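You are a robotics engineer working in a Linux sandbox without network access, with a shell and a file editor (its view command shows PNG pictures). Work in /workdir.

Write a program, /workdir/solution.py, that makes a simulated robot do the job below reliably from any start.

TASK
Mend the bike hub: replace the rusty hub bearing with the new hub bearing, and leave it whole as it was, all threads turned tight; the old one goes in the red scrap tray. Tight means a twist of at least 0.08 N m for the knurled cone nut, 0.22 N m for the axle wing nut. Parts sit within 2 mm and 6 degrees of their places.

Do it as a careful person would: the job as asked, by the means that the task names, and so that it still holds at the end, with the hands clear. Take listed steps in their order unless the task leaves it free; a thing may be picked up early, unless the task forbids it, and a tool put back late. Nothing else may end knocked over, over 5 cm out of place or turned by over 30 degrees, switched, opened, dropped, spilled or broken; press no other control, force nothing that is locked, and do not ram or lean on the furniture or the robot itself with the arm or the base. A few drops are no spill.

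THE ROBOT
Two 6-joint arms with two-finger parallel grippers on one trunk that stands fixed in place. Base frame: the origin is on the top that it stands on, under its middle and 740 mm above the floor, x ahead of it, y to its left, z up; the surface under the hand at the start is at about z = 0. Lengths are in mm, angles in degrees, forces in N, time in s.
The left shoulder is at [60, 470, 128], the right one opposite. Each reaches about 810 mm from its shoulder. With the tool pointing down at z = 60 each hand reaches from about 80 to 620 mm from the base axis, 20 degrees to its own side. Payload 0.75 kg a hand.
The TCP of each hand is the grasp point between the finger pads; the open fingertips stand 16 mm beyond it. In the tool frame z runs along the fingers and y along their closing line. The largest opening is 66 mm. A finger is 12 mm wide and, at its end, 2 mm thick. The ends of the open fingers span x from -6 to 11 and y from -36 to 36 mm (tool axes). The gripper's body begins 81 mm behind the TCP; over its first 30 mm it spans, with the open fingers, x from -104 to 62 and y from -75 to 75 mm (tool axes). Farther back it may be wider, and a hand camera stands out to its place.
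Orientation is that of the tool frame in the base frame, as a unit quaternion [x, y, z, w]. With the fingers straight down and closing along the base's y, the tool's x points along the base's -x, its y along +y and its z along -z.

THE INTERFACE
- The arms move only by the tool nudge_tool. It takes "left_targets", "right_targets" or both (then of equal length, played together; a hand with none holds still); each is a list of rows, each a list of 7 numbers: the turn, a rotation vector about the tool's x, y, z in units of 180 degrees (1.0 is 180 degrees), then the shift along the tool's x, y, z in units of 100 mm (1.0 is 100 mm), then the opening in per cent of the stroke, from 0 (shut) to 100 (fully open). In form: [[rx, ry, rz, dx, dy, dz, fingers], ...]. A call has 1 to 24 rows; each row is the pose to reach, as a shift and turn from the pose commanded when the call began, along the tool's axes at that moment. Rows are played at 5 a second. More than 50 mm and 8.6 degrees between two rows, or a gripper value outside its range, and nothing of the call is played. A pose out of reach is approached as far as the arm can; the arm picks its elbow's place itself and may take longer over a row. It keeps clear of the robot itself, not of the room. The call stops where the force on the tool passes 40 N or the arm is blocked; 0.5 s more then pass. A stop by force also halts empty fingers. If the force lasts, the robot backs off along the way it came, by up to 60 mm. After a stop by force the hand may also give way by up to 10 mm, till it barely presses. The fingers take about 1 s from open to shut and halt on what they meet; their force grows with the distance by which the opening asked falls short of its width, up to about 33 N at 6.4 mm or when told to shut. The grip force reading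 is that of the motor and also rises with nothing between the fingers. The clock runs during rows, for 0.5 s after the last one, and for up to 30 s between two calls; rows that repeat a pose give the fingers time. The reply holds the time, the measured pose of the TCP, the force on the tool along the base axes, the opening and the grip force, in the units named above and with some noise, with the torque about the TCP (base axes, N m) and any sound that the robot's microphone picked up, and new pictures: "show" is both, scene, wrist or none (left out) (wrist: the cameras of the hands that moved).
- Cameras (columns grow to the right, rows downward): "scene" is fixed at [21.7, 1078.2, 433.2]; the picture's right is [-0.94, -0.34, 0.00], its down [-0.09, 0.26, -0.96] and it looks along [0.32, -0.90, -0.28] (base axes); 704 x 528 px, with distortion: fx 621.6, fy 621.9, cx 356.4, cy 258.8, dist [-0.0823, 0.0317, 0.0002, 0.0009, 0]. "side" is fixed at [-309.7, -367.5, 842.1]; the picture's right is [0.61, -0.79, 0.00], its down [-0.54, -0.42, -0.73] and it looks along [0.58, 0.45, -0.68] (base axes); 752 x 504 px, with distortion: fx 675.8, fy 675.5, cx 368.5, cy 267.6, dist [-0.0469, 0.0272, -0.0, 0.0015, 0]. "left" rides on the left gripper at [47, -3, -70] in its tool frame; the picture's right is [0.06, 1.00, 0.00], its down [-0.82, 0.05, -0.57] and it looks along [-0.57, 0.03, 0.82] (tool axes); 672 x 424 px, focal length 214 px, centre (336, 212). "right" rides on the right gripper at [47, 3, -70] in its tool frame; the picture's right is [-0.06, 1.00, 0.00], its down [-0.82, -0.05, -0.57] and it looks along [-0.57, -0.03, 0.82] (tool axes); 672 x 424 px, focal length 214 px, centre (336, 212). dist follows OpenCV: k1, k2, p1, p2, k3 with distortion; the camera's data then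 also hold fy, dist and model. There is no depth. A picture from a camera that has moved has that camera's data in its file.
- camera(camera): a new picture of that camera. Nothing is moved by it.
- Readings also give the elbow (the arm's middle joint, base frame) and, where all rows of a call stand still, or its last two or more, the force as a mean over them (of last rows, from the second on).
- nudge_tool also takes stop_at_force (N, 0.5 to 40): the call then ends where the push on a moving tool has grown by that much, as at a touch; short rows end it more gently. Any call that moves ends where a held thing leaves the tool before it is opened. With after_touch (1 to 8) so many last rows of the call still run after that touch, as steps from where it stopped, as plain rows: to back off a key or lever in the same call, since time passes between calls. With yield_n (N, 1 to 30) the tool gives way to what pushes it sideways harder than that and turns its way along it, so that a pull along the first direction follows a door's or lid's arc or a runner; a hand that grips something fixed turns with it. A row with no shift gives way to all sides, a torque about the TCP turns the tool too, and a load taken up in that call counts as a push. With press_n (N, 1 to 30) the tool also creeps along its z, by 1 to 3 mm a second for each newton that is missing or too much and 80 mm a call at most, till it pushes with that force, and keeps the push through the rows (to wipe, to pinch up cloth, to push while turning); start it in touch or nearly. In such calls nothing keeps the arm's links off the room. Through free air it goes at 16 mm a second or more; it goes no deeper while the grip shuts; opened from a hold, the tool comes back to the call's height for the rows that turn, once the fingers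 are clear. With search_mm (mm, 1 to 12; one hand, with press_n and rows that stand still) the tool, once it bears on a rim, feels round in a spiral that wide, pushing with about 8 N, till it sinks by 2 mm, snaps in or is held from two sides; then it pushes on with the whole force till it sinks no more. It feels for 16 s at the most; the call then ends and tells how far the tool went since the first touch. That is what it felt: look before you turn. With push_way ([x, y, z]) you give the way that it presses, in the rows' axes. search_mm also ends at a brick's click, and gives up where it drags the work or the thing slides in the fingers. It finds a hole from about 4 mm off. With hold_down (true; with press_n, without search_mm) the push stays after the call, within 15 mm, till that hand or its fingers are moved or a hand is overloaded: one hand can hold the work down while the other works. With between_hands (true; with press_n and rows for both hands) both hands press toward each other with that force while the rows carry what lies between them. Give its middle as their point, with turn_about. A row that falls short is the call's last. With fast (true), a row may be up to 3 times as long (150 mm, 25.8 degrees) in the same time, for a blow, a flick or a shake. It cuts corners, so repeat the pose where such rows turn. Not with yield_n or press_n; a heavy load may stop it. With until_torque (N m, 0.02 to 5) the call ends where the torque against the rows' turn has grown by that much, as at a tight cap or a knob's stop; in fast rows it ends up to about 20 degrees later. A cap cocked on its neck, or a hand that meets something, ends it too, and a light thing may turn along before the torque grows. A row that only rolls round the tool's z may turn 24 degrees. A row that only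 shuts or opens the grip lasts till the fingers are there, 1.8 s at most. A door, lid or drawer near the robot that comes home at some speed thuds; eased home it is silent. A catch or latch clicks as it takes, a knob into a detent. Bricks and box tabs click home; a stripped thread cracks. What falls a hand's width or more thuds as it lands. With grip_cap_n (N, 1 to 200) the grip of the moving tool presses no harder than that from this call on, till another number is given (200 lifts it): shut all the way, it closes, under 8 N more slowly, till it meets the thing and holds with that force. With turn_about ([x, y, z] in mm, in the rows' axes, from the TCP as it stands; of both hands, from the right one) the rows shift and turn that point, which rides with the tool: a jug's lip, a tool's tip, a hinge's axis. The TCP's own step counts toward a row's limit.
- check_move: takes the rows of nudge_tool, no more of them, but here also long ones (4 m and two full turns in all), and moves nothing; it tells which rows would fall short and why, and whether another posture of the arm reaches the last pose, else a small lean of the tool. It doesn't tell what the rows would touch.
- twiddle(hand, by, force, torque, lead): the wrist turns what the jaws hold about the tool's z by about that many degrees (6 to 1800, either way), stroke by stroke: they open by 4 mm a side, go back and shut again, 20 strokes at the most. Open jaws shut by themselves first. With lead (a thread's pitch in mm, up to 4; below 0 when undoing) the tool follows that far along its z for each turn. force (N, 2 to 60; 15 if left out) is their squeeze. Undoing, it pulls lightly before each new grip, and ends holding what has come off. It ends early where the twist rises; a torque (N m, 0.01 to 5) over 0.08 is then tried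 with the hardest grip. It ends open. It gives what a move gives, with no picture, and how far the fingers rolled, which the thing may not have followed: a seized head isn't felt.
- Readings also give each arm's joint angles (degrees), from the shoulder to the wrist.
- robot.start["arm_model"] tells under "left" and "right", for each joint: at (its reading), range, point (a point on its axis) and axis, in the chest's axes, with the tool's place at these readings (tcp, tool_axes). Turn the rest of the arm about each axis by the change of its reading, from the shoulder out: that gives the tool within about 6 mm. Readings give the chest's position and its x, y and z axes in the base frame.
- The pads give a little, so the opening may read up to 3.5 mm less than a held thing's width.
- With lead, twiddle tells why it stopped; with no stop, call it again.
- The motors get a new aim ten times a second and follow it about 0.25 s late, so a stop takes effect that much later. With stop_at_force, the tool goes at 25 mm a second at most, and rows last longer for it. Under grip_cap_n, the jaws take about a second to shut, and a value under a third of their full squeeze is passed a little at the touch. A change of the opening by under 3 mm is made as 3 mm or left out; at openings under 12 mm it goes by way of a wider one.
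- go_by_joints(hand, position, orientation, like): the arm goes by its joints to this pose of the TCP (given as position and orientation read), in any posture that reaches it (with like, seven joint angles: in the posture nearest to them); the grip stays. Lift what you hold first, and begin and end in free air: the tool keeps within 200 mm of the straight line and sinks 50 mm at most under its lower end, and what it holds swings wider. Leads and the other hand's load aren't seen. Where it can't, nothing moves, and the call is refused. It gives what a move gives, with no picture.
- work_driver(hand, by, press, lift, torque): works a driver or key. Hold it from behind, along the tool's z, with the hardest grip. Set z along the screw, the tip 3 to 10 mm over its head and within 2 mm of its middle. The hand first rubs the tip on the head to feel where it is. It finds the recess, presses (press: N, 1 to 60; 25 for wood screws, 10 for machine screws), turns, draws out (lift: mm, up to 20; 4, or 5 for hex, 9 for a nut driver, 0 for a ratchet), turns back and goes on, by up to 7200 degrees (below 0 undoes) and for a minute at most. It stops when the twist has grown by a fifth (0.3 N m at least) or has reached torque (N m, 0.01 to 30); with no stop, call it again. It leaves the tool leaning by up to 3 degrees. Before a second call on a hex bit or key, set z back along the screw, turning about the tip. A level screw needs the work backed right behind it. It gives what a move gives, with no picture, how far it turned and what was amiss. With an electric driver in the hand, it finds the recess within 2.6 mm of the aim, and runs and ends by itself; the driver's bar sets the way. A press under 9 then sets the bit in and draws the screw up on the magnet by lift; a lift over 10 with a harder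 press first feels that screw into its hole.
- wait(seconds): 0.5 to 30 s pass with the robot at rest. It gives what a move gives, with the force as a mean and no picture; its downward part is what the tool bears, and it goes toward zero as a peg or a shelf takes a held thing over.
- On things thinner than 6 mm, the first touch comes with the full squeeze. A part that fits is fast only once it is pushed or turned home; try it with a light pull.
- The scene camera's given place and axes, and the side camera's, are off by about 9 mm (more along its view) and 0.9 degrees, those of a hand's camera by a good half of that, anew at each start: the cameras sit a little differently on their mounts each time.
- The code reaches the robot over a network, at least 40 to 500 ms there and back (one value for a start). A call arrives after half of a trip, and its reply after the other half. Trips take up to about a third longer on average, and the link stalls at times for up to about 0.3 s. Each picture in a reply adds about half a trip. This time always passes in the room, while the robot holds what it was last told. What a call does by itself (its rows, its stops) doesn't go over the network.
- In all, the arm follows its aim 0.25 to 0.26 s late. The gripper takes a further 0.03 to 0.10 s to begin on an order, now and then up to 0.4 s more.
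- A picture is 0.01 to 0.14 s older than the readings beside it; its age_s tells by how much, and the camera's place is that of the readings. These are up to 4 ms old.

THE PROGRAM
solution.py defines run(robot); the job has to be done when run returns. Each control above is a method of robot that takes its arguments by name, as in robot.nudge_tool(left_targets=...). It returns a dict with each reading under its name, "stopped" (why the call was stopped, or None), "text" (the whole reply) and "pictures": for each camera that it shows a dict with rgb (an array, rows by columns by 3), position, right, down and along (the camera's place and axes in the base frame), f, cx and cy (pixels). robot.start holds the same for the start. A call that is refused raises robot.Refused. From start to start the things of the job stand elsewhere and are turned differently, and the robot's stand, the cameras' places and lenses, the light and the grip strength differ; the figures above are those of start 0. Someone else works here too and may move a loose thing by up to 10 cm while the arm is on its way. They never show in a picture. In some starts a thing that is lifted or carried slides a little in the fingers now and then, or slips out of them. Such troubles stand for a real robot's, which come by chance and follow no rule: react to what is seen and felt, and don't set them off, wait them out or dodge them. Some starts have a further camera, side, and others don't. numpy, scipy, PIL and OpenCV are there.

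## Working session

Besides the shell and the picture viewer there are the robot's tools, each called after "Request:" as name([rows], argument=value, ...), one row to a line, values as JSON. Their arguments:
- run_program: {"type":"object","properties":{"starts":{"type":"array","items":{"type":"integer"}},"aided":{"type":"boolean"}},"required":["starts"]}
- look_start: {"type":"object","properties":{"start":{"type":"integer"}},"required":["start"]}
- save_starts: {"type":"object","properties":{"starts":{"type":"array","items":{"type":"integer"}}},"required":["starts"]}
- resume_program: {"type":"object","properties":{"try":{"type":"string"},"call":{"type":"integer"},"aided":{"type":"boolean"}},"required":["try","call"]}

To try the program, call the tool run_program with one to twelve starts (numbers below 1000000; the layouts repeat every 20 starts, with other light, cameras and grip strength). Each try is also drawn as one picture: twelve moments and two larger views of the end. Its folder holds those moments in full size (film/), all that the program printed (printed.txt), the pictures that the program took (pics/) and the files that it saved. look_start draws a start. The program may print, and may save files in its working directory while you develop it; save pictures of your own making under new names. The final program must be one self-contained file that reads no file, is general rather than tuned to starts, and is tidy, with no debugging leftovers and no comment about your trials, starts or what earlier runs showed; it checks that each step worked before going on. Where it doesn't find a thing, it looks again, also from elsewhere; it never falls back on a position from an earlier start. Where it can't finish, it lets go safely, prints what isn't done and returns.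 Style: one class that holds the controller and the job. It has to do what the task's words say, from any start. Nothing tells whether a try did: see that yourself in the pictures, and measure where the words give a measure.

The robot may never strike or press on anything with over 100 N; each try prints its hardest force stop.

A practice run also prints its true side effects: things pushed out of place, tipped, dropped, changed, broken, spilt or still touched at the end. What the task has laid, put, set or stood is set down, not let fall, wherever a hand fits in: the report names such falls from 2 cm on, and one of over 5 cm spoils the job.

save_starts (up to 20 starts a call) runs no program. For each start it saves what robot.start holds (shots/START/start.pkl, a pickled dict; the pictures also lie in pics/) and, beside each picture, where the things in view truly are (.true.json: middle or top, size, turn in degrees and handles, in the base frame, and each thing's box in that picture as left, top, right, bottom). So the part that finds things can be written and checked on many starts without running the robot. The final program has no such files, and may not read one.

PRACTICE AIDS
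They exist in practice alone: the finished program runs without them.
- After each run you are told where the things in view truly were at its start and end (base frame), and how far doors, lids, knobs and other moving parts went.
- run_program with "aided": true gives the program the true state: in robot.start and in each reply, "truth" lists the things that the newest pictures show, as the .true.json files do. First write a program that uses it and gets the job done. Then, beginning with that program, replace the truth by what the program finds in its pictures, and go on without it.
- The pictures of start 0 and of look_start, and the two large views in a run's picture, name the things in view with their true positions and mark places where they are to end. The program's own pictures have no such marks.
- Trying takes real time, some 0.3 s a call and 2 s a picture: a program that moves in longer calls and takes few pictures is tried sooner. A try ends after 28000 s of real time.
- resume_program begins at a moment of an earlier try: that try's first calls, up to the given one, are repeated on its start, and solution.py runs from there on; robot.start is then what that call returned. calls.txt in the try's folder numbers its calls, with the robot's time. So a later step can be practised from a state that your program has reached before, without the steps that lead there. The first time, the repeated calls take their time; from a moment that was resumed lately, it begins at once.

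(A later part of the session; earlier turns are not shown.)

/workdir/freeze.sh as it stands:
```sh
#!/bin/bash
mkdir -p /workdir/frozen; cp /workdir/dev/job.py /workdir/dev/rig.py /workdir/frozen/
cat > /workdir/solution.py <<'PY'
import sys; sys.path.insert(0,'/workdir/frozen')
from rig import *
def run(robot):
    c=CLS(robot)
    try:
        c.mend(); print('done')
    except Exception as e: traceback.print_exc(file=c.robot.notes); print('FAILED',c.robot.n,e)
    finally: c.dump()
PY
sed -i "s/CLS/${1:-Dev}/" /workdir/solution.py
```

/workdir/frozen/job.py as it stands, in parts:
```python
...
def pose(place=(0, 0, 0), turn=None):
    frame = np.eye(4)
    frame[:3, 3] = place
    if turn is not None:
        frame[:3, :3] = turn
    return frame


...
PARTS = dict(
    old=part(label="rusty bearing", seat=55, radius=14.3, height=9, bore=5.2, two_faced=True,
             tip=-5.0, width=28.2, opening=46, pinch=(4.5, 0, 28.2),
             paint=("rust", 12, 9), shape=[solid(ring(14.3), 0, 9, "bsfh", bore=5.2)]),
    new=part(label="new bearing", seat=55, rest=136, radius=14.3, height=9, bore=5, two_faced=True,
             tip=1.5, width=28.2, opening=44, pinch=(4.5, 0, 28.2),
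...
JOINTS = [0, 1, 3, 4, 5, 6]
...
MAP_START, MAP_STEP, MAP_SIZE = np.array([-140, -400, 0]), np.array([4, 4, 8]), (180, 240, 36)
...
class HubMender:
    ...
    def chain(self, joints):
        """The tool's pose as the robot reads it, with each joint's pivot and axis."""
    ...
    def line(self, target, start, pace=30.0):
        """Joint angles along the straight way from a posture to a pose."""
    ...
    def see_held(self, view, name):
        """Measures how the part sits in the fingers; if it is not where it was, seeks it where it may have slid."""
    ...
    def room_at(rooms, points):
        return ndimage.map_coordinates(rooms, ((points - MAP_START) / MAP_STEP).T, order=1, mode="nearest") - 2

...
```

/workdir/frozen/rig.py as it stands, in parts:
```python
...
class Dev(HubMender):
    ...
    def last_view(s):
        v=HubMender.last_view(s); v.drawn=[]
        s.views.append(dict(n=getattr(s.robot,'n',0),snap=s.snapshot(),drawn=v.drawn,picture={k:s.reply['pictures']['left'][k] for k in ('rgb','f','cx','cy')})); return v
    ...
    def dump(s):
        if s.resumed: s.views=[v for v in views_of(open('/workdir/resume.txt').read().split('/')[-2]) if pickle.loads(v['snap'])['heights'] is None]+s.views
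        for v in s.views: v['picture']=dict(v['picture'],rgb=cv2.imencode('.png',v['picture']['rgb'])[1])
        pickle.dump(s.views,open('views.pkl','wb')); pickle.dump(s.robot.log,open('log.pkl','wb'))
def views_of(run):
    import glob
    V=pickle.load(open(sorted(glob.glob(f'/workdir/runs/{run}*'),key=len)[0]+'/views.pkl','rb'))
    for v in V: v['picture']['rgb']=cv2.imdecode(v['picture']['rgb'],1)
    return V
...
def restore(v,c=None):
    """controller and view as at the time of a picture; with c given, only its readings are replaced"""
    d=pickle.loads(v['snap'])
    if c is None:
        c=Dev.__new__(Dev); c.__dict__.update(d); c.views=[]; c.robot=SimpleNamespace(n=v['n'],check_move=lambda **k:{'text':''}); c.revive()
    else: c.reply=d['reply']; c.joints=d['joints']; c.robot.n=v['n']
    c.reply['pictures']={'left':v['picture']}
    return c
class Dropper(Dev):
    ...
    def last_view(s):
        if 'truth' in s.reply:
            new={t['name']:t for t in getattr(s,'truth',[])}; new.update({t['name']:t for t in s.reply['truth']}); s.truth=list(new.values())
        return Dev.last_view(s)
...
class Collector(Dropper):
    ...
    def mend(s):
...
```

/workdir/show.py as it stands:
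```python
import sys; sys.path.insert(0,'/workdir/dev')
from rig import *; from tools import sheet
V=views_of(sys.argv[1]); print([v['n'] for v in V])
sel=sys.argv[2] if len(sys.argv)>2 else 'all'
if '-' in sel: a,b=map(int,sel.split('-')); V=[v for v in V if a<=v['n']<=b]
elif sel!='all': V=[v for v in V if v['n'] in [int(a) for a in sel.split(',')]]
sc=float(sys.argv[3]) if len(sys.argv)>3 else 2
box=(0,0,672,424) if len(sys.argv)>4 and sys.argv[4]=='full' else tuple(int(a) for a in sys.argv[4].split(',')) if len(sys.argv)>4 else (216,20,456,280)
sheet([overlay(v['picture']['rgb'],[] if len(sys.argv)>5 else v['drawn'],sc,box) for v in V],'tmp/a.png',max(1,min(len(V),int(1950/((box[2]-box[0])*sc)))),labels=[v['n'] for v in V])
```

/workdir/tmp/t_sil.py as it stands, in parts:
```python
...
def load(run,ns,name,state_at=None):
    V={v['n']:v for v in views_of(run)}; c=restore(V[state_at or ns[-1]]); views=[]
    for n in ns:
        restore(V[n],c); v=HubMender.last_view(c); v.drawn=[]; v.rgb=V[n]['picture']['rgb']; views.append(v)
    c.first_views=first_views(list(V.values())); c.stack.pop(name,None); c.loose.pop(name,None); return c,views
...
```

```bash
cd /workdir && sed -n '236,262p' runs/051_start127/notes.txt | cut -c1-150; sed -n '388,392p' runs/051_start127/trace.txt | cut -c1-260; cat rs.sh; sed -n 80,140p dev/rig.py
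```

```text
[393] held shell [ 6.76 -0.41 77.26] [-0.02  0.   -0.05  0.02  0.02 -0.01] 0.82 33.20
[395] held shell [ 6.72 -0.35 77.22] [ 0.03 -0.03 -0.01 -0.01 -0.03  0.01] 0.85 33.20
[395] calibrate [-0.39  0.27  0.03  0.03  0.04  0.  ] 1.00
[397] held shell [ 6.69 -0.39 77.26] [-0.   -0.06 -0.04 -0.03  0.01  0.02] 0.82 33.20
[397] calibrate [-0.06 -0.08 -0.01 -0.01  0.01  0.  ] 1.00
[398] aimed [0.26 0.08] 168.91 0.30
[399] feel [-0.67 -0.92] 162.73 [0.4, -1.6, 4.1] 33.20 0
[400] feel [ 0.06 -0.67] 157.54 [5.2, -12.8, 3.2] 33.20 0
[401] lower 61 [ 0.57 -2.93] 73.62 [-3.1, 6.9, 25.2] 33.20
[402] lower 51 [ 0.88 -2.6 ] 62.20 [-3.1, 6.8, 25.3] 33.20
[403] lower 48.58 [ 0.66 -2.65] 60.05 [-4.1, 7.6, 24.1] 33.20
[404] lower 45.85 [ 0.68 -2.48] 57.20 [-2.2, 6.4, 24.6] 33.20
[405] lower 43.25 [ 0.54 -2.59] 56.14 [-3.6, 7.6, 30.4] 33.20
[406] lower 41.75 [ 0.62 -2.67] 56.16 [-0.5, 4.5, 36.7] 33.20
[409] calibrate [-0.    0.   -0.64  0.11 -0.04  0.01] 0.85
[409] match shell [206.38 148.84  56.87] 6.46 [ 0.08  0.04 -0.13  0.07 -0.19  0.47] 0.81 1.00
[409] seat shell 56.87
[409] MARK install sprocket 409 t 766.00 wall 976 cpu 35
[409] grip sprocket usual -45.02 0.00 0.00 59.57
[411] match sprocket [366.6   69.28  -0.3 ] -0.07 [-0.46 -0.25  1.18  0.05  0.03 -0.05] 0.87 1.00
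[414] match sprocket [366.45  69.32  -0.59] -0.05 [-0.15  0.04 -0.29  0.11  0.04  0.02] 0.90 1.00
[419] held sprocket [ 2.15 -0.05 21.47] [ 0.02 -0.09  0.   -0.03 -0.14 -0.01] 0.92 43.40
[421] held sprocket [ 2.15 -0.07 21.48] [ 0.   -0.1  -0.01 -0.08 -0.08 -0.  ] 0.90 43.40
[421] calibrate [ 0.25 -0.15  0.25 -0.02  0.   -0.  ] 0.76
[424] held sprocket [ 2.15 -0.05 21.45] [ 0.02 -0.08  0.02 -0.02  0.03  0.01] 0.88 43.40
[424] calibrate [ 0.02 -0.12  0.94  0.02  0.09  0.03] 0.78
[424] aimed [-0.13 -0.58] 132.46 0.43
388 nudge_tool t=734.0 w=905 {'left_targets': 2} p=[206.9, 143.6, 243.5] F=[0.4, -2.3, 4.2] M=[0.29, 0.03, 0.01] gap=33.2,26.6 q=[65.6, -0.9, 0.0, 88.2, 0.4, 91.8, -25.3] []
389 nudge_tool t=735.1 w=907 {'left_targets': 2} p=[207.9, 144.5, 240.3] F=[6.2, -13.3, 4.0] M=[0.29, 0.03, 0.0] gap=33.2,27.2 q=[65.6, -1.1, 0.0, 89.1, -0.1, 90.9, -24.9] []
390 nudge_tool t=738.2 w=915 {'left_targets': 21} p=[206.8, 142.3, 201.8] F=[-1.6, 3.8, -8.9] M=[-0.3, -0.22, 0.0] gap=33.2,26.6 q=[65.6, -2.0, 0.0, 97.5, 0.5, 81.2, -25.2] ['stopped in row 13 (left hand): the force on the tool passed its limit at 40 N (the re
391 nudge_tool t=740.9 w=920 {'left_targets': 10} p=[207.2, 146.7, 271.5] F=[-5.3, 9.7, -9.4] M=[-0.28, -0.23, 0.04] gap=33.2,26.9 q=[65.3, -2.6, 0.0, 84.8, 0.4, 94.3, -25.5] []
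392 nudge_tool t=741.8 w=922 {'left_targets': 1, 'show': 'wrist'} p=[207.3, 146.7, 271.6] F=[-5.2, 9.0, -9.4] M=[-0.29, -0.2, 0.06] gap=33.2,26.7 q=[65.3, -2.6, 0.0, 84.8, 0.4, 94.3, -25.5] []
#!/bin/bash
# usage: rs.sh 028_start0 216
echo /workdir/runs/$1/mark_$2.pkl > /workdir/resume.txt; ls -la $(cat /workdir/resume.txt)
    def note(s,*a):
        Dev.note(s,*a)
        if a[0] in('identified','set down','grip') or a[0]=='TROUBLE':
            key={'old':'rusty','new':'new hub'}.get(a[1],a[1] or 'zzz'); T=[t for t in getattr(s,'truth',[]) if key in t['name']]
            if T: Dev.note(s,'   truth',T[0]['centre'],'tilt',T[0].get('tilt'),'yaw',T[0].get('yaw'))
    def last_view(s):
        if 'truth' in s.reply:
            new={t['name']:t for t in getattr(s,'truth',[])}; new.update({t['name']:t for t in s.reply['truth']}); s.truth=list(new.values())
        return Dev.last_view(s)
    def travel(s,target,opening=None):
        done=s.__dict__.setdefault('dropped',set())
        if s.held and s.steps[0] not in done and s.steps[0][0] in s.phases and (s.names is None or s.held in s.names):
            done.add(s.steps[0]); rng=np.random.default_rng([s.seed,s.robot.n,int(abs(s.axle[0])*10)])
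            if s.steps[0][0]=='remove' and rng.random()<0.6:
                off=polar(rng.uniform(1.5,9),rng.uniform(0,360),-rng.uniform(0,15)); s.go(pose(off)@s.tool); how=off
            else:
                path=s.route(target); k=int(rng.uniform(0.1,0.7)*len(path))+1; s.aimed=s.joints.copy(); s.follow(path[:k]); how='on the way'
            Dev.note(s,'DROP',s.held,how,(s.tool@s.grasp)[:3,3])
            s.fingers(min(s.gap+9,66)); s.fingers(0); raise RuntimeError('dropped for practice')
        return Dev.travel(s,target,opening)
KEY={'old':'rusty','new':'new hub'}
class Collector(Dropper):
    """practice only: drops each part and records views of where it lands"""
    def true_of(s,name): return [t for t in s.truth if KEY.get(name,name) in t['name']]
    def travel(s,*a,**k): return Dev.travel(s,*a,**k)
    def mend(s):
        s.steps=[]; s.attempt(s.survey,None); off=np.r_[s.axle-s.true_of('sprocket')[0]['centre'][:2],0]; R=[]
        rng=np.random.default_rng([int(abs(s.axle[0])*1000)])
        for name in OVER_BEARING[::-1]+['old','new']:
            s.attempt(lambda n: s.held or (s.take_off(n) if n in s.stack else s.pick_up(n)),name); s.failures=0
            if name!='new' and rng.random()<(0.15 if name in('wing','spacer') else 0.5):
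                s.go(pose(polar(rng.uniform(1.5,9),rng.uniform(0,360),-rng.uniform(0,15)))@s.tool)
            else:
                path=s.route(raised(s.choose_spot(),40)); k=int(rng.uniform(0.1,0.6)*len(path))+1; s.aimed=s.joints.copy(); s.follow(path[:k])
                s.go(s.tool@nudge([0,0,0,*rng.uniform(-8,8,2),0]))
            s.truth=[t for t in s.truth if t not in s.true_of(name)]
            near=s.tool[:2,3]; s.fingers(min(s.gap+9,66)); s.held=None; s.rise(30); far=[]
            for place,side in [(near,a) for a in (-110,0,110)]+[(p,0) for p in SURVEY_PLACES]:
                if len(far)>=3 and s.true_of(name): break
                if s.look_down_on(place,side): far.append(s.robot.n)
            if not s.true_of(name): s.note('LOST',name); continue
            t=s.true_of(name)[0]; place=np.array(t['centre'])+off; k=len(s.views)
            s.look_closely(name,place+rng.normal(0,2,3)); close=[v['n'] for v in s.views[k:]]
            R.append(dict(name=name,far=far,close=close,truth=t,place=place)); pickle.dump(R,open('drops.pkl','wb')); s.note('DROP',name,t['centre'],t.get('tilt'),far,close)
            d=np.linalg.norm(place[:2]-s.axle)
            if d<3 and t.get('tilt',0)<5 or (place[2]>70 and d<60): break
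            s.loose[name]=s.identify([s._v[n] for n in close],name,place)[1] if close else upright(*place[:2])
    def last_view(s):
        v=Dropper.last_view(s); s.__dict__.setdefault('_v',{})[getattr(s.robot,'n',0)]=v
        for n in sorted(s._v)[:-6]: del s._v[n]
        return v
    def snapshot(s):
        v=s.__dict__.pop('_v',{}); out=Dev.snapshot(s); s._v=v; return out
```

```bash
cd /workdir && ./freeze.sh Dev && ./rs.sh 051_start123 345 && cat > solution.py <<'PY'
import sys; sys.path.insert(0,'/workdir/frozen')
from rig import *
def run(robot):
    PARTS['shell'].tip=54.4; PARTS['shell'].width=37.6; PARTS['shell'].opening=54
    c=Dev(robot); c.steps=c.steps[:2]
    try:
        c.mend(); print('done')
    except Exception as e: traceback.print_exc(file=c.robot.notes); print('FAILED',c.robot.n,e)
    finally: c.dump()
PY
```

```text
-rw-r--r-- 1 agent agent 101348 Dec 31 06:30 /workdir/runs/051_start123/mark_345.pkl
```

Request:
resume_program(try="051_start123", call=345)

```text
start 123: the program ran to its end; ended at 621 s after 83 calls; force stops 0; side effects: none; picture: runs/052_start123/film.png
truly, at the start (base frame, mm): new hub bearing middle [65.0, 60.0, 5.0], turned 47.0 degrees; flanged hub shell middle [160.0, 100.0, 93.0], turned -90.0 degrees; three-lug sprocket middle [160.0, 100.0, 123.0], turned -90.0 degrees; axle spacer middle [160.0, 100.0, 150.0], turned -90.0 degrees; knurled cone nut middle [160.0, 100.0, 137.0], turned -90.0 degrees; axle wing nut middle [160.0, 100.0, 166.0], turned -90.0 degrees; scrap top [155.0, -190.0, 4.0], turned -90.0 degrees; bike hub leaflet middle [320.0, 463.0, 133.0], turned -98.0 degrees; chain oil bottle middle [580.0, -440.0, 80.0], turned -106.0 degrees; axle grease tin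 middle [600.0, -320.0, 40.0], turned -107.0 degrees; red scrap tray middle [155.0, -190.0, 13.0], turned -90.0 degrees
truly, at the end (base frame, mm): new hub bearing middle [160.0, 100.0, 60.0], turned 106.0 degrees; flanged hub shell middle [160.0, 100.0, 93.0], turned -90.0 degrees; three-lug sprocket middle [159.0, 99.0, 123.0], turned -89.0 degrees; axle spacer middle [66.0, 180.0, 6.0], turned 150.0 degrees; knurled cone nut middle [273.0, 20.0, 8.0], turned -146.0 degrees; axle wing nut middle [274.0, 117.0, 10.0], turned -30.0 degrees; rusty hub bearing middle [154.0, -183.0, 9.0], turned 120.0 degrees; scrap top [154.0, -190.0, 4.0], turned -90.0 degrees; red scrap tray middle [154.0, -190.0, 13.0], turned -90.0 degrees; chain oil bottle middle [580.0, -440.0, 80.0], turned -106.0 degrees; bike hub leaflet middle [320.0, 463.0, 133.0], turned -98.0 degrees; axle grease tin middle [600.0, -320.0, 40.0], turned -107.0 degrees
resumed at 345 521.8 521.8
The hub is mended, both nuts are tight and the rusty bearing is in the tray.
done
```

```bash
cd /workdir; head -40 runs/052_start123/notes.txt | cut -c1-170; sed -n 8,22p runs/052_start123/trace.txt | sed -E 's/ q=\[[^]]*\]//; s/ M=\[[^]]*\]//' | cut -c1-200
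```

```text
[345] MARK install shell 345 t 521.80 wall 1 cpu 2
[346] grip shell usual -91.44 0.00 0.00 29.68
[349] match shell [118.64 -26.71  -1.25] -1.69 [-0.03 -0.42 -0.18  0.09  0.08 -0.25] 0.86 1.00
[351] match shell [118.79 -26.75  -1.33] -1.89 [ 0.16 -0.04 -0.07  0.18  0.04 -0.19] 0.87 1.00
[356] held shell [ 2.26 -0.   69.72] [-0.    0.1  -0.34  0.24  0.21  0.39] 0.85 40.30
[360] TROUBLE shell the hub shell slipped out
[365] calibrate [ 0.15 -0.09  0.53  0.09  0.02 -0.  ] 0.56
[365] match shell [151.78  97.34 130.06] 0.05 [ 0.31 -0.65  0.06 -0.27 -0.05 -2.42] 0.79 1.00
[365] MARK install shell 365 t 546.50 wall 40 cpu 4
[366] grip shell 30.05 0.00 84.39
[369] match shell [151.81  98.72 129.51] -0.88 [ 0.37 -0.25 -0.56 -0.6   0.1  -0.93] 0.88 1.00
[369] calibrate [ 0.12  0.34 -0.31 -0.3   0.09  0.02] 0.90
[372] calibrate [-0.02 -0.12 -0.11 -0.19  0.05  0.02] 0.87
[375] lifted 188.98 [-2.8, 11.2, -10.6] 40.30
[376] held shell [ 1.81 -0.89 71.45] [ 0.12 -0.96 -0.14 -0.95 -0.2   0.61] 0.86 40.30
[376] calibrate [ 0.05 -0.15  0.02 -0.02 -0.    0.03] 1.00
[377] held shell [ 1.81 -0.87 71.47] [ 0.11 -0.95 -0.15 -0.93 -0.19  0.71] 0.87 40.30
[381] held shell [ 1.8  -0.89 71.5 ] [ 0.12 -0.96 -0.18 -0.94 -0.18  0.62] 0.84 40.30
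[381] calibrate [ 0.05  0.06  0.02  0.   -0.    0.02] 1.00
[383] held shell [ 1.83 -0.9  71.53] [ 0.1  -0.98 -0.21 -0.96 -0.16  0.3 ] 0.87 40.30
[383] calibrate [-0.39  0.34 -0.02  0.03  0.04  0.01] 1.00
[384] aimed [-0.21 -0.6 ] 166.96 0.30
[385] feel [0.85 1.  ] 160.68 [3.5, -14.5, 3.9] 40.30 0
[386] lower 61 [ 0.8  -1.08] 67.20 [0.5, -0.2, 13.8] 40.30
[387] lower 51 [ 0.91 -0.78] 56.65 [-0.7, 1.6, 15.0] 40.30
[388] lower 47.00 [ 0.9  -1.06] 54.99 [-0.7, -0.3, 19.6] 40.30
[389] lower 43.15 [ 0.69 -1.24] 54.50 [-0.2, 1.3, 27.3] 40.30
[392] calibrate [ 0.25  0.4  -0.67 -0.09  0.04  0.04] 0.84
[392] match shell [151.36  98.36  56.62] -0.39 [ 0.   -0.01 -0.38 -0.2   0.01 -0.11] 0.82 1.00
[392] seat shell 56.62
[392] MARK install sprocket 392 t 579.40 wall 109 cpu 6
[393] grip sprocket usual -44.87 0.00 0.00 51.63
[396] match sprocket [374.39 113.81   0.13] 30.42 [-0.18  0.69  1.56  0.06 -0.04  0.29] 0.91 1.00
[399] match sprocket [374.47 113.89  -0.15] 30.38 [ 0.1   0.03 -0.28  0.09 -0.03 -0.03] 0.92 1.00
[406] held sprocket [ 1.15 -0.03 19.27] [-0.03  0.01 -0.08 -0.08 -0.18  0.02] 0.93 43.10
[410] held sprocket [ 1.13 -0.04 19.34] [-0.04 -0.02 -0.14 -0.3   0.01 -0.06] 0.87 43.10
[410] calibrate [-0.11 -0.01 -0.52 -0.07 -0.04 -0.01] 0.90
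[413] held sprocket [ 1.15 -0.05 19.25] [-0.06  0.   -0.06 -0.07 -0.04  0.08] 0.82 43.10
[413] calibrate [-0.18 -0.07  0.43 -0.05 -0.05 -0.01] 0.77
[414] aimed [-0.37  0.56] 130.01 0.28
353 nudge_tool t=533.2 w=16 {'left_targets': 1} p=[122.5, -34.7, 73.9] F=[-0.2, 1.2, 0.4] gap=54.0,0.1 []
354 nudge_tool t=534.8 w=19 {'left_targets': 1} p=[122.8, -35.2, 73.9] F=[-0.4, 4.1, -0.8] gap=40.3,32.8 []
355 nudge_tool t=536.6 w=23 {'left_targets': 6} p=[123.1, -32.5, 98.6] F=[-0.1, -2.4, -7.8] gap=40.3,32.9 []
356 nudge_tool t=537.4 w=25 {'left_targets': 1, 'show': 'wrist'} p=[123.2, -32.7, 99.0] F=[-0.1, -2.4, -9.1] gap=40.3,32.8 []
357 check_move {'stopped': None, 'text': 'every row is in reach', 'every row is in reach': '', 'pictures': {}}
358 check_move {'stopped': None, 'text': 'every row is in reach', 'every row is in reach': '', 'pictures': {}}
359 nudge_tool t=540.8 w=31 {'left_targets': 12} p=[157.3, 92.6, 266.9] F=[3.5, -15.9, 5.2] gap=33.0,32.2 []
360 nudge_tool t=541.5 w=33 {'left_targets': 1, 'show': 'wrist'} p=[157.1, 93.0, 266.7] F=[3.4, -14.7, 4.6] gap=33.0,32.6 []
361 nudge_tool t=542.5 w=35 {'left_targets': 2} p=[157.1, 92.8, 268.4] F=[0.5, -0.3, -2.6] gap=54.0,0.0 []
362 nudge_tool t=544.1 w=36 {'left_targets': 5} p=[157.6, 92.4, 307.8] F=[-2.7, 11.1, -9.7] gap=54.0,0.1 []
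363 check_move {'stopped': None, 'text': 'every row is in reach', 'every row is in reach': '', 'pictures': {}}
364 nudge_tool t=545.7 w=38 {'left_targets': 5} p=[142.6, 150.7, 226.1] F=[2.1, -9.1, 3.9] gap=66.1,0.1 []
365 nudge_tool t=546.5 w=39 {'left_targets': 1, 'show': 'wrist'} p=[142.9, 150.9, 225.2] F=[2.0, -8.0, 4.9] gap=66.1,0.0 []
366 check_move {'stopped': None, 'text': 'every row is in reach', 'every row is in reach': '', 'pictures': {}}
367 check_move {'stopped': None, 'text': 'every row is in reach', 'every row is in reach': '', 'pictures': {}}
```

```bash
cd /workdir && python3 show.py 052_start123 356,360 2 box nodots; cat > tmp/t_sl2.py <<'EOF'
import sys; sys.path.insert(0,'dev')
from rig import *
V=views_of('052_start123')
v=[v for v in V if v['n']==360][-1]
c=restore(v); w=c.last_view()
print('before',c.first_grasp[:3,3])
c.first_grasp=pose((0,0,8))@c.first_grasp
c.see_held(w,'shell'); print(c.grasp[:3,3],c.slant)
EOF
python3 tmp/t_sl2.py
```

```text
[0, 2, 5, 8, 11, 13, 16, 349, 351, 356, 360, 365, 369, 372, 376, 377, 381, 383, 392, 396, 399, 406, 410, 413, 426]
before [ 2.15  0.   69.38]
[360] held shell [ 3.63 -0.03 80.75] [-0.03  1.46 -3.39  1.53  0.21 -0.52] 0.89 33.00
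[360] held wide [ 3.65 -0.09 81.44] [-0.1   1.47 -4.07  1.79  0.27 -0.46] 0.86
[ 3.63 -0.03 80.75] 1.8822928148910307Traceback (most recent call last):
  File "/workdir/show.py", line 8, in <module>
    box=(0,0,672,424) if len(sys.argv)>4 and sys.argv[4]=='full' else tuple(int(a) for a in sys.argv[4].split(',')) if len(sys.argv)>4 else (216,20,456,280)
                                                                      ~~~~~^^^^^^^^^^^^^^^^^^^^^^^^^^^^^^^^^^^^^^^^
  File "/workdir/show.py", line 8, in <genexpr>
    box=(0,0,672,424) if len(sys.argv)>4 and sys.argv[4]=='full' else tuple(int(a) for a in sys.argv[4].split(',')) if len(sys.argv)>4 else (216,20,456,280)
                                                                            ~~~^^^
ValueError: invalid literal for int() with base 10: 'box'
```

View /workdir/tmp/a.png

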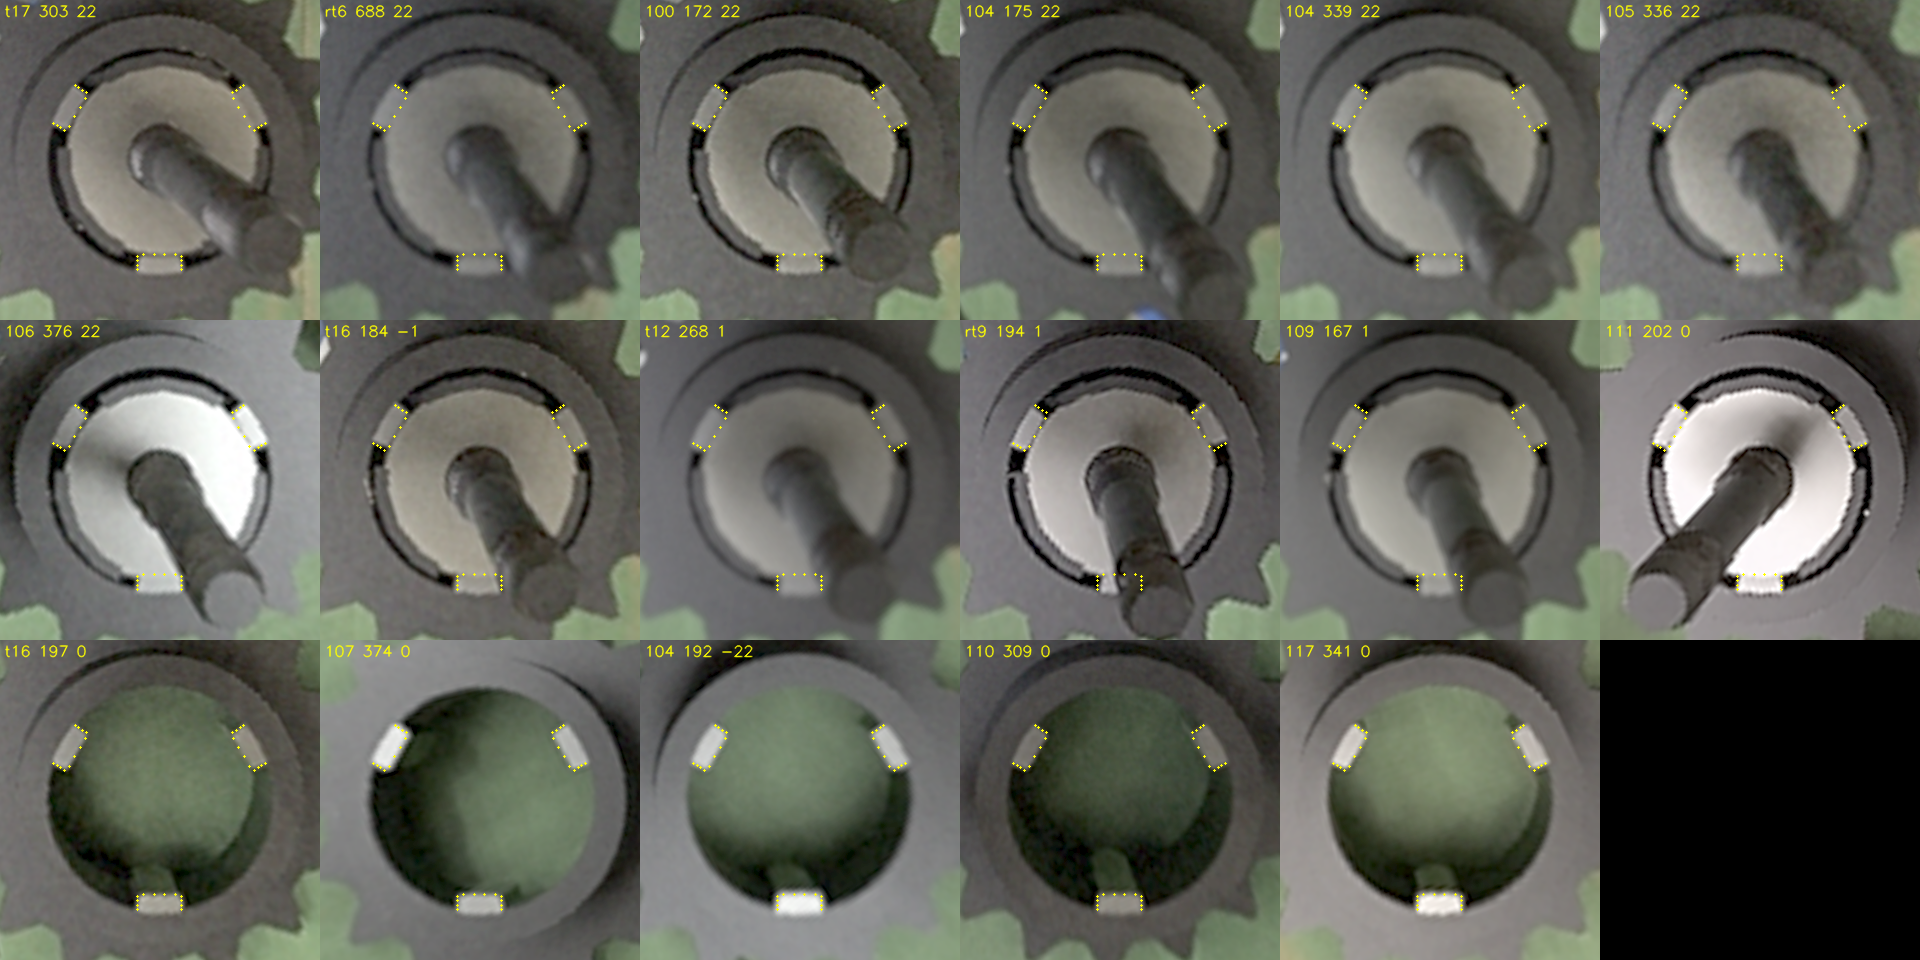

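```bash
cd /workdir && python3 show.py 052_start123 356,360 2 216,20,456,330 nodots
```

```text
[0, 2, 5, 8, 11, 13, 16, 349, 351, 356, 360, 365, 369, 372, 376, 377, 381, 383, 392, 396, 399, 406, 410, 413, 426]
```

View /workdir/tmp/a.png

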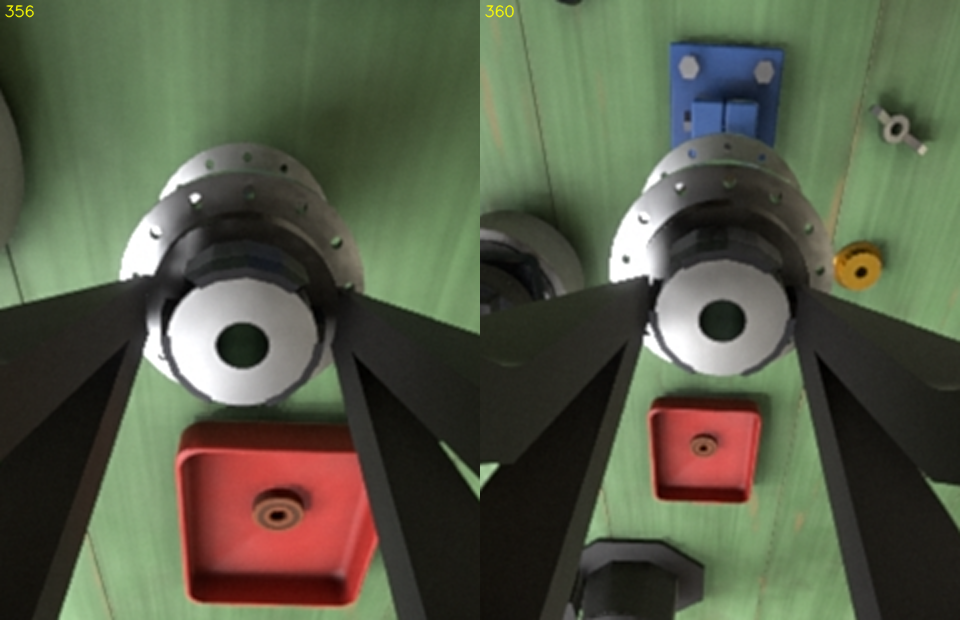

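```bash
cd /workdir && sed -n '461,473p' runs/051_start123/trace.txt | sed -E 's/ M=\[[^]]*\]//' | cut -c1-290; grep -E "^\[46[0-9]\]|^\[47[0-2]\]" runs/051_start123/notes.txt | grep -v "lay\|edges" | cut -c1-170; echo; sed -n '/MARK remove old/,/MARK install new/p' runs/051_start121/notes.txt | grep -v calibrate | cut -c1-140
```

```text
461 nudge_tool t=755.4 w=941 {'left_targets': 1, 'show': 'wrist'} p=[40.1, 339.0, 252.0] F=[-2.5, -5.5, 2.9] gap=66.1,0.0 q=[123.9, -27.7, 0.0, 118.1, -18.6, 117.5, 149.1] []
462 check_move {'stopped': None, 'text': 'every row is in reach', 'every row is in reach': '', 'pictures': {}}
463 check_move {'stopped': None, 'text': 'every row is in reach', 'every row is in reach': '', 'pictures': {}}
464 nudge_tool t=764.8 w=956 {'left_targets': 24} p=[405.7, 246.5, 95.0] F=[1.3, -1.4, 3.9] gap=66.1,0.0 q=[40.4, 32.1, 0.0, 74.5, -16.0, 100.7, 34.4] []
465 nudge_tool t=765.7 w=957 {'left_targets': 2} p=[406.1, 246.1, 68.9] F=[2.1, -1.7, 7.3] gap=66.1,0.2 q=[40.5, 33.5, 0.0, 77.1, -15.8, 96.3, 35.6] ['the left forearm leant on something, up to 7 N']
466 nudge_tool t=766.5 w=958 {'left_targets': 1, 'show': 'wrist'} p=[406.0, 246.2, 68.8] F=[1.6, -1.8, 6.5] gap=66.1,0.0 q=[40.5, 33.5, 0.0, 77.1, -15.8, 96.3, 35.6] ['the left forearm leant on something, up to 7 N']
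467 nudge_tool t=768.1 w=960 {'left_targets': 5} p=[407.6, 243.3, 55.4] F=[3.2, -4.0, 15.8] gap=66.1,0.0 q=[40.7, 33.4, 0.0, 79.3, -15.9, 92.0, 37.3] ['the left forearm leant on something, up to 31 N', 'hardest press of base, trunk or arm so far: 31 N']
468 nudge_tool t=768.9 w=961 {'left_targets': 1} p=[408.4, 246.1, 53.5] F=[-0.5, 0.3, 20.3] gap=66.1,0.1 q=[40.7, 33.5, 0.0, 79.8, -16.8, 91.6, 37.3] ['the left forearm leant on something, up to 35 N', 'hardest press of base, trunk or arm so far: 35 N']
469 nudge_tool t=769.8 w=962 {'left_targets': 1} p=[405.8, 248.3, 50.4] F=[-5.9, 3.7, 22.9] gap=66.1,0.1 q=[40.8, 33.5, 0.0, 80.6, -17.0, 91.5, 37.7] ['the left forearm leant on something, up to 37 N', 'hardest press of base, trunk or arm so far: 37 N']
470 nudge_tool t=770.5 w=963 {'left_targets': 1, 'show': 'wrist'} p=[405.7, 248.4, 50.2] F=[-10.1, 7.3, 21.9] gap=66.1,0.0 q=[40.8, 33.5, 0.0, 80.6, -17.0, 91.5, 37.7] ['the left forearm leant on something, up to 34 N', 'hardest press of base, trunk or arm so far: 37 N']
471 nudge_tool t=771.4 w=964 {'left_targets': 1} p=[407.0, 248.0, 47.3] F=[-9.0, 5.1, 27.4] gap=66.1,0.1 q=[40.8, 33.8, 0.0, 80.8, -17.0, 90.7, 37.3] ['the left forearm leant on something, up to 40 N', 'hardest press of base, trunk or arm so far: 40 N']
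472 nudge_tool t=772.4 w=965 {'left_targets': 1} p=[409.2, 247.2, 55.4] F=[-4.0, 3.0, 8.1] gap=66.1,0.1 q=[40.7, 32.7, 0.0, 80.5, -17.1, 90.8, 37.4] ['the left forearm leant on something, up to 41 N', 'hardest press of base, trunk or arm so far: 41 N', 'stopped in row 1 (left hand): the ar
473 nudge_tool t=773.4 w=966 {'left_targets': 2} p=[410.8, 246.4, 59.1] F=[1.2, -0.4, 2.8] gap=66.1,0.1 q=[40.6, 32.4, 0.0, 80.2, -17.1, 90.8, 37.4] ['the left forearm leant on something, up to 27 N', 'hardest press of base, trunk or arm so far: 41 N']
[461] match shell [371.82 263.42  -0.05] -30.00 [-0.74  1.47 -0.05 -0.03 -0.02  0.  ] 0.06 1.00
[461] identified shell [365.32 263.62  28.2 ] 90.00 0.38 0.38
[461] MARK install shell 461 t 755.40 wall 944 cpu 70
[462] grip shell turning -9.74 33.23 105.00 2.03
[472] TROUBLE shell stopped in row 1 (left hand): the arm was blocked (forearm on something outside); the commanded pose is now the measured one

[201] MARK remove old 201 t 388.10 wall 472 cpu 13
[205] tray [185.35 -58.41] [111.13 140.63] 59.04
[206] grip old -45.00 38.00 56.51
[209] match old [167.11 147.05  56.11] 0.00 [-0.12  0.37  1.11 -0.01  0.01 -0.  ] 0.77 0.88
[214] twist 9.84 17.00 8.00 [0.3, 7.0, -10.7]
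[215] twist 20.15 29.00 12.00 [1.5, 7.5, -12.2]
[216] TROUBLE old stopped in row 10 (left hand): the held thing left the tool; the commanded pose is now the measured one
[220] match old [167.85 147.71  70.57] 0.00 [ 0.57  0.54  0.57 -0.03  0.02 -0.  ] 0.97 0.88
[220] MARK remove old 220 t 422.50 wall 519 cpu 14
[224] tray [186.35 -59.41] [111.82 140.63] 59.04
[225] grip old 30.00 38.00 62.68
[228] match old [167.57 145.89  69.42] 0.00 [ 0.29  0.72 -1.15 -0.08  0.09  0.  ] 0.63 0.83
[233] twist 8.60 17.00 8.00 [4.7, 8.8, -16.3]
[234] twist 15.15 22.60 5.60 [4.0, 9.6, -16.5]
[235] twist 20.19 26.60 4.00 [3.6, 9.6, -13.5]
[238] match old [168.51 146.83  89.05] 0.00 [-0.27  0.14  0.05 -0.08  0.11 -0.  ] 0.54 0.92
[238] TROUBLE old the rusty bearing has not come up
[242] match old [168.51 147.13  88.93] 0.00 [ 0.74  0.66  0.93 -0.02  0.02 -0.  ] 1.00 0.88
[242] MARK remove old 242 t 464.30 wall 570 cpu 15
[246] tray [186.59 -59.99] [112.15 141.15] 59.53
[247] grip old 150.00 38.00 68.08
[250] match old [169.43 146.59  89.5 ] 0.00 [ 0.66  0.12  0.58 -0.09  0.06  0.  ] 0.80 0.88
[255] twist 7.92 17.00 8.00 [8.6, -17.1, -11.8]
[256] twist 15.61 25.00 8.00 [8.9, -17.5, -9.7]
[257] twist 26.28 37.00 12.00 [8.4, -15.9, -11.5]
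[258] twist 34.68 43.76 6.76 [8.8, -16.3, -8.3]
[261] match old [169.36 146.21 123.55] 0.00 [ 0.77 -0.23  0.55  0.02  0.03 -0.  ] 0.87 0.88
[261] grip old 150.00 38.00 96.73
[263] match old [169.37 146.36 123.82] 0.00 [ 0.79 -0.07  0.27  0.   -0.01 -0.  ] 0.86 0.92
[268] twist 6.84 17.00 8.00 [8.3, -16.6, -10.8]
[269] twist 26.07 29.00 12.00 [7.2, -14.2, 0.5]
[270] lifted 188.08 [-0.2, -1.5, -6.8] 28.10
[271] held old [ 4.77  0.64 12.3 ] [-0.69 -0.34 -0.61 -0.01  0.33 -0.  ] 0.72 28.10
[271] held wide [ 3.24  0.59 14.72] [-3.    1.06 -1.59  1.57  3.36  0.01] 0.82
[272] scrap [187.95 -56.44  24.22] -120.04 15.65
[275] held old [ 4.87 -0.49 12.08] [ 0.06  0.54 -0.5   0.2   0.77  0.  ] 0.75 28.10
[279] set down old [185.46 -60.03  10.22] 0.73 [-0.3, 2.0, 8.9]
[282] match old [186.86 -62.06   4.66] 89.94 [ 0.37 -0.6   0.66  0.    0.03 -0.  ] 0.69 1.00
[282] MARK install new 282 t 539.50 wall 679 cpu 18
```

```bash
cd /workdir && for d in runs/03[2-9]_* runs/04*_* runs/05*_*; do [ -f $d/trace.txt ] && grep -q "leant" $d/trace.txt && echo "$d: $(grep leant $d/trace.txt | sed -E 's/^([0-9]+) .*\[.(the [a-z ]+ leant[^'"'"']*).*/\1 \2/' | head -4 | tr '\n' ';')"; done; python3 - <<'EOF'
import pickle,sys,collections,glob,re
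C=collections.Counter()
for f in glob.glob('/workdir/runs/0[45]*/trace.txt'):
    for l in open(f):
        m=re.search(r"\] (\[.*\])$",l)
        if m and m[1]!='[]':
            for t in eval(m[1]): C[re.sub(r'[\d.]+','#',t)[:110]]+=1
for k,v in C.most_common(40): print(v,k)
EOF
```

```text
runs/051_start123: 465 the left forearm leant on something, up to 7 N;466 the left forearm leant on something, up to 7 N;467 the left forearm leant on something, up to 31 N;468 the left forearm leant on something, up to 35 N;
52 hardest press of base, trunk or arm so far: # N
50 stopped in row # (left hand): the torque grew by the amount asked; the commanded pose is now the measured one
31 stopped in row # (left hand): the held thing left the tool; the commanded pose is now the measured one
23 heard: thud
10 the left forearm leant on something, up to # N
5 stopped in row # (left hand): the force on the tool passed its limit at # N (the readings are from after the s
1 heard: thud, thud, thud, thud
1 heard: thud, thud, thud
1 stopped in row # (left hand): the arm was blocked (forearm on something outside); the commanded pose is now th
1 heard: thud, thud
```

```bash
cd /workdir && cat > tmp/t_fore.py <<'EOF'
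import sys; sys.path.insert(0,'dev')
from rig import *
V=views_of('051_start123')
v=[v for v in V if v['n']==466][-1]
c=restore(v)
print('pivots',c.pivots,'\naxes',c.axes)
tool,piv,ax=c.chain(c.joints); print(piv, tool[:3,3], c.reply['left_elbow'])
for s in np.linspace(0,1,9):
    p=piv[2]+(piv[4]-piv[2])*s; print(s,p,c.room_at(c.fixed_rooms,p[None]))
im=np.clip(c.heights*255/288,0,255).astype(np.uint8)[::-1,::-1]
im=cv2.cvtColor(cv2.resize(im,None,fx=4,fy=4,interpolation=cv2.INTER_NEAREST),cv2.COLOR_GRAY2BGR)
def px(p): q=(p[:2]-MAP_START[:2]); return int(im.shape[1]-q[1]),int(im.shape[0]-q[0])
for a,b in zip(piv,piv[1:]): cv2.line(im,px(a),px(b),(0,0,255),2)
cv2.circle(im,px(np.array([320,463])),5,(0,255,0),-1)
w=c.last_view(); rgb=v['picture']['rgb'][...,::-1]
out=np.zeros((720,960+672,3),np.uint8); out[:,:960]=im; out[:424,960:]=[u for u in V if u['n']==2 or u['n']==5][0]['picture']['rgb'][...,::-1]
cv2.imwrite('tmp/a.png',out)
EOF
python3 tmp/t_fore.py
```

```text
pivots [[ 59.9 469.9  79.8]
 [ 59.9 469.9 127.8]
 [123.2 395.1 417.6]
 [243.9 252.5 488.9]
 [304.2 181.1 524.6]
 [303.  182.2 419.8]] 
axes [[ 0.    0.   -1.  ]
 [ 0.76  0.65  0.  ]
 [ 0.76  0.65  0.  ]
 [-0.6   0.71 -0.36]
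 [ 0.76  0.65 -0.  ]
 [ 0.01 -0.01  1.  ]]
[[ 59.9  469.9   79.8 ]
 [ 59.9  469.9  127.8 ]
 [223.66 330.35 345.28]
 [366.2  208.92 275.1 ]
 [437.44 148.09 240.  ]
 [420.93 199.58 150.21]] [405.96 246.17  68.77] [224.0, 329.9, 345.0]
0.0 [223.66 330.35 345.28] [-22.4]
0.125 [250.38 307.57 332.12] [-49.01]
0.25 [277.1  284.79 318.96] [-30.76]
0.375 [303.83 262.   305.8 ] [-12.]
0.5 [330.55 239.22 292.64] [6.78]
0.625 [357.27 216.44 279.48] [25.56]
0.75 [383.99 193.66 266.32] [48.5]
0.875 [410.72 170.87 253.16] [77.34]
1.0 [437.44 148.09 240.  ] [109.81]
```

View /workdir/tmp/a.png

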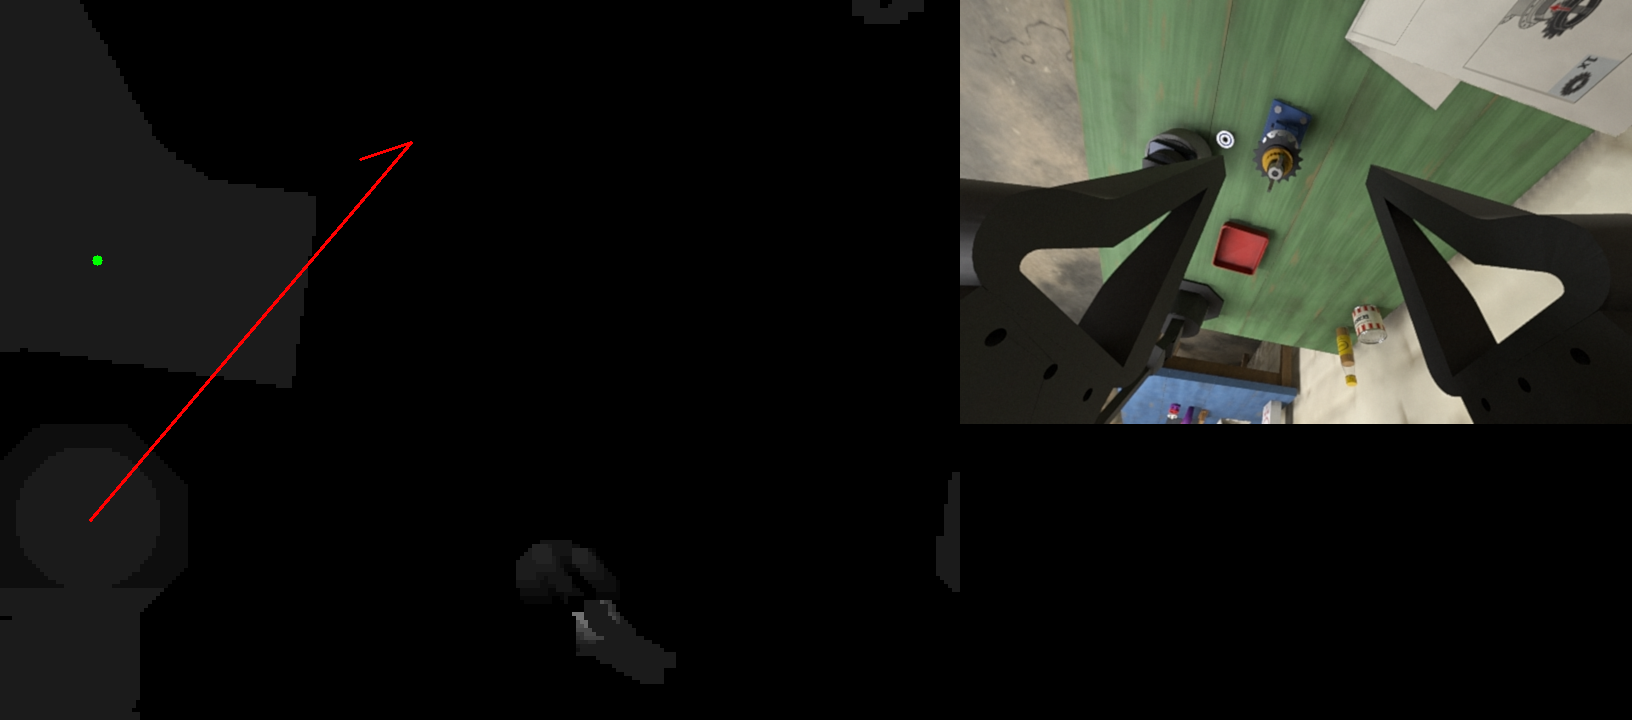

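```bash
cd /workdir && cat > tmp/t_arm.py <<'EOF'
import sys,glob; sys.path.insert(0,'dev')
from rig import *
def arm_room(c,j):
    piv=c.chain(j)[1]
    pts=np.vstack([np.linspace(piv[1],piv[2],9),np.linspace(piv[2],piv[4],9)])
    pts=pts[(pts[:,2]<325)&(np.linalg.norm(pts[:,:2]-piv[0,:2],axis=1)>130)]
    r=c.room_at(c.fixed_rooms,pts)
    return (r.min(),pts[r.argmin()]) if len(r) else (999,None)
for d in sorted(glob.glob('runs/039_*')+glob.glob('runs/04[1-7]_*')+glob.glob('runs/051_*')):
    if not os.path.exists(d+'/views.pkl'): continue
    V=pickle.load(open(d+'/views.pkl','rb')); log=pickle.load(open(d+'/log.pkl','rb'))
    v=V[-1]; v['picture']['rgb']=cv2.imdecode(v['picture']['rgb'],1)
    c=restore(v)
    R=[(arm_room(c,np.array(r['left_joint angles'])[JOINTS]),n) for n,k,kw,r in log if 'left_joint angles' in r]
    (m,p),n=min(R,key=lambda x:x[0][0])
    print(d[5:],'%.0f'%m,p,n,sum(x[0][0]<25 for x in R))
EOF
python3 tmp/t_arm.py 2>&1 | tail -50
```

```text
039_start1 24 [121.66 353.11 266.17] 326 3
039_start10 58 [131.57 329.   309.53] 99 0
039_start12 36 [125.24 355.84 266.63] 289 0
039_start15 28 [101.63 343.6  315.01] 4 0
039_start18 30 [133.92 360.17 266.05] 120 0
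039_start4 32 [ 77.72 337.85 314.94] 266 0
039_start7 48 [120.17 330.87 279.99] 252 0
039_start8 999 None 1 0
039_start9 30 [125.83 357.06 267.73] 288 0
041_start100 32 [ 96.76 344.58 207.54] 552 0
041_start101 20 [120.05 354.07 267.77] 308 12
041_start103 4 [251.41 253.5  317.02] 203 16
041_start107 30 [ 89.1  339.59 314.47] 477 0
041_start109 33 [127.29 355.29 315.07] 425 0
041_start111 27 [126.39 357.19 267.3 ] 319 0
042_start101 20 [110.89 350.03 268.  ] 249 6
042_start102 -8 [236.81 153.83 301.64] 371 26
042_start111 -18 [254.42 169.4  281.3 ] 518 56
043_start104 30 [111.27 345.42 313.78] 266 0
043_start105 31 [101.09 344.04 265.81] 560 0
043_start106 28 [104.8  346.86 316.29] 14 0
043_start108 16 [293.21 305.99 313.57] 192 14
043_start110 28 [100.39 346.14 267.66] 547 0
043_start112 33 [106.97 347.27 206.36] 267 0
044_start200 35 [123.97 355.84 267.53] 181 0
044_start205 32 [124.24 356.77 267.99] 288 0
044_start213 24 [123.48 355.16 266.99] 219 12
046_start114 11 [332.23 234.28 271.1 ] 201 17
046_start115 58 [ 75.24 340.16 207.18] 304 0
046_start116 28 [302.03 266.09 319.65] 291 0
046_start117 56 [ 88.82 343.25 303.07] 239 0
046_start118 57 [ 81.86 341.77 268.08] 305 0
046_start119 59 [105.99 346.26 315.65] 556 0
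047_start200 57 [124.13 356.48 267.99] 437 0
047_start205 53 [445.98 209.84 242.33] 614 0
047_start213 25 [333.13 236.76 302.63] 368 0
051_start120 56 [ 84.4  342.34 317.03] 231 0
051_start121 -5 [302.81 314.75 323.87] 348 17
051_start122 -16 [234.33 164.13 288.26] 385 23
051_start123 -32 [272.76 287.48 320.39] 473 26
051_start126 52 [277.46  20.3  250.97] 292 0
051_start127 40 [203.56 320.92 297.77] 191 0
```

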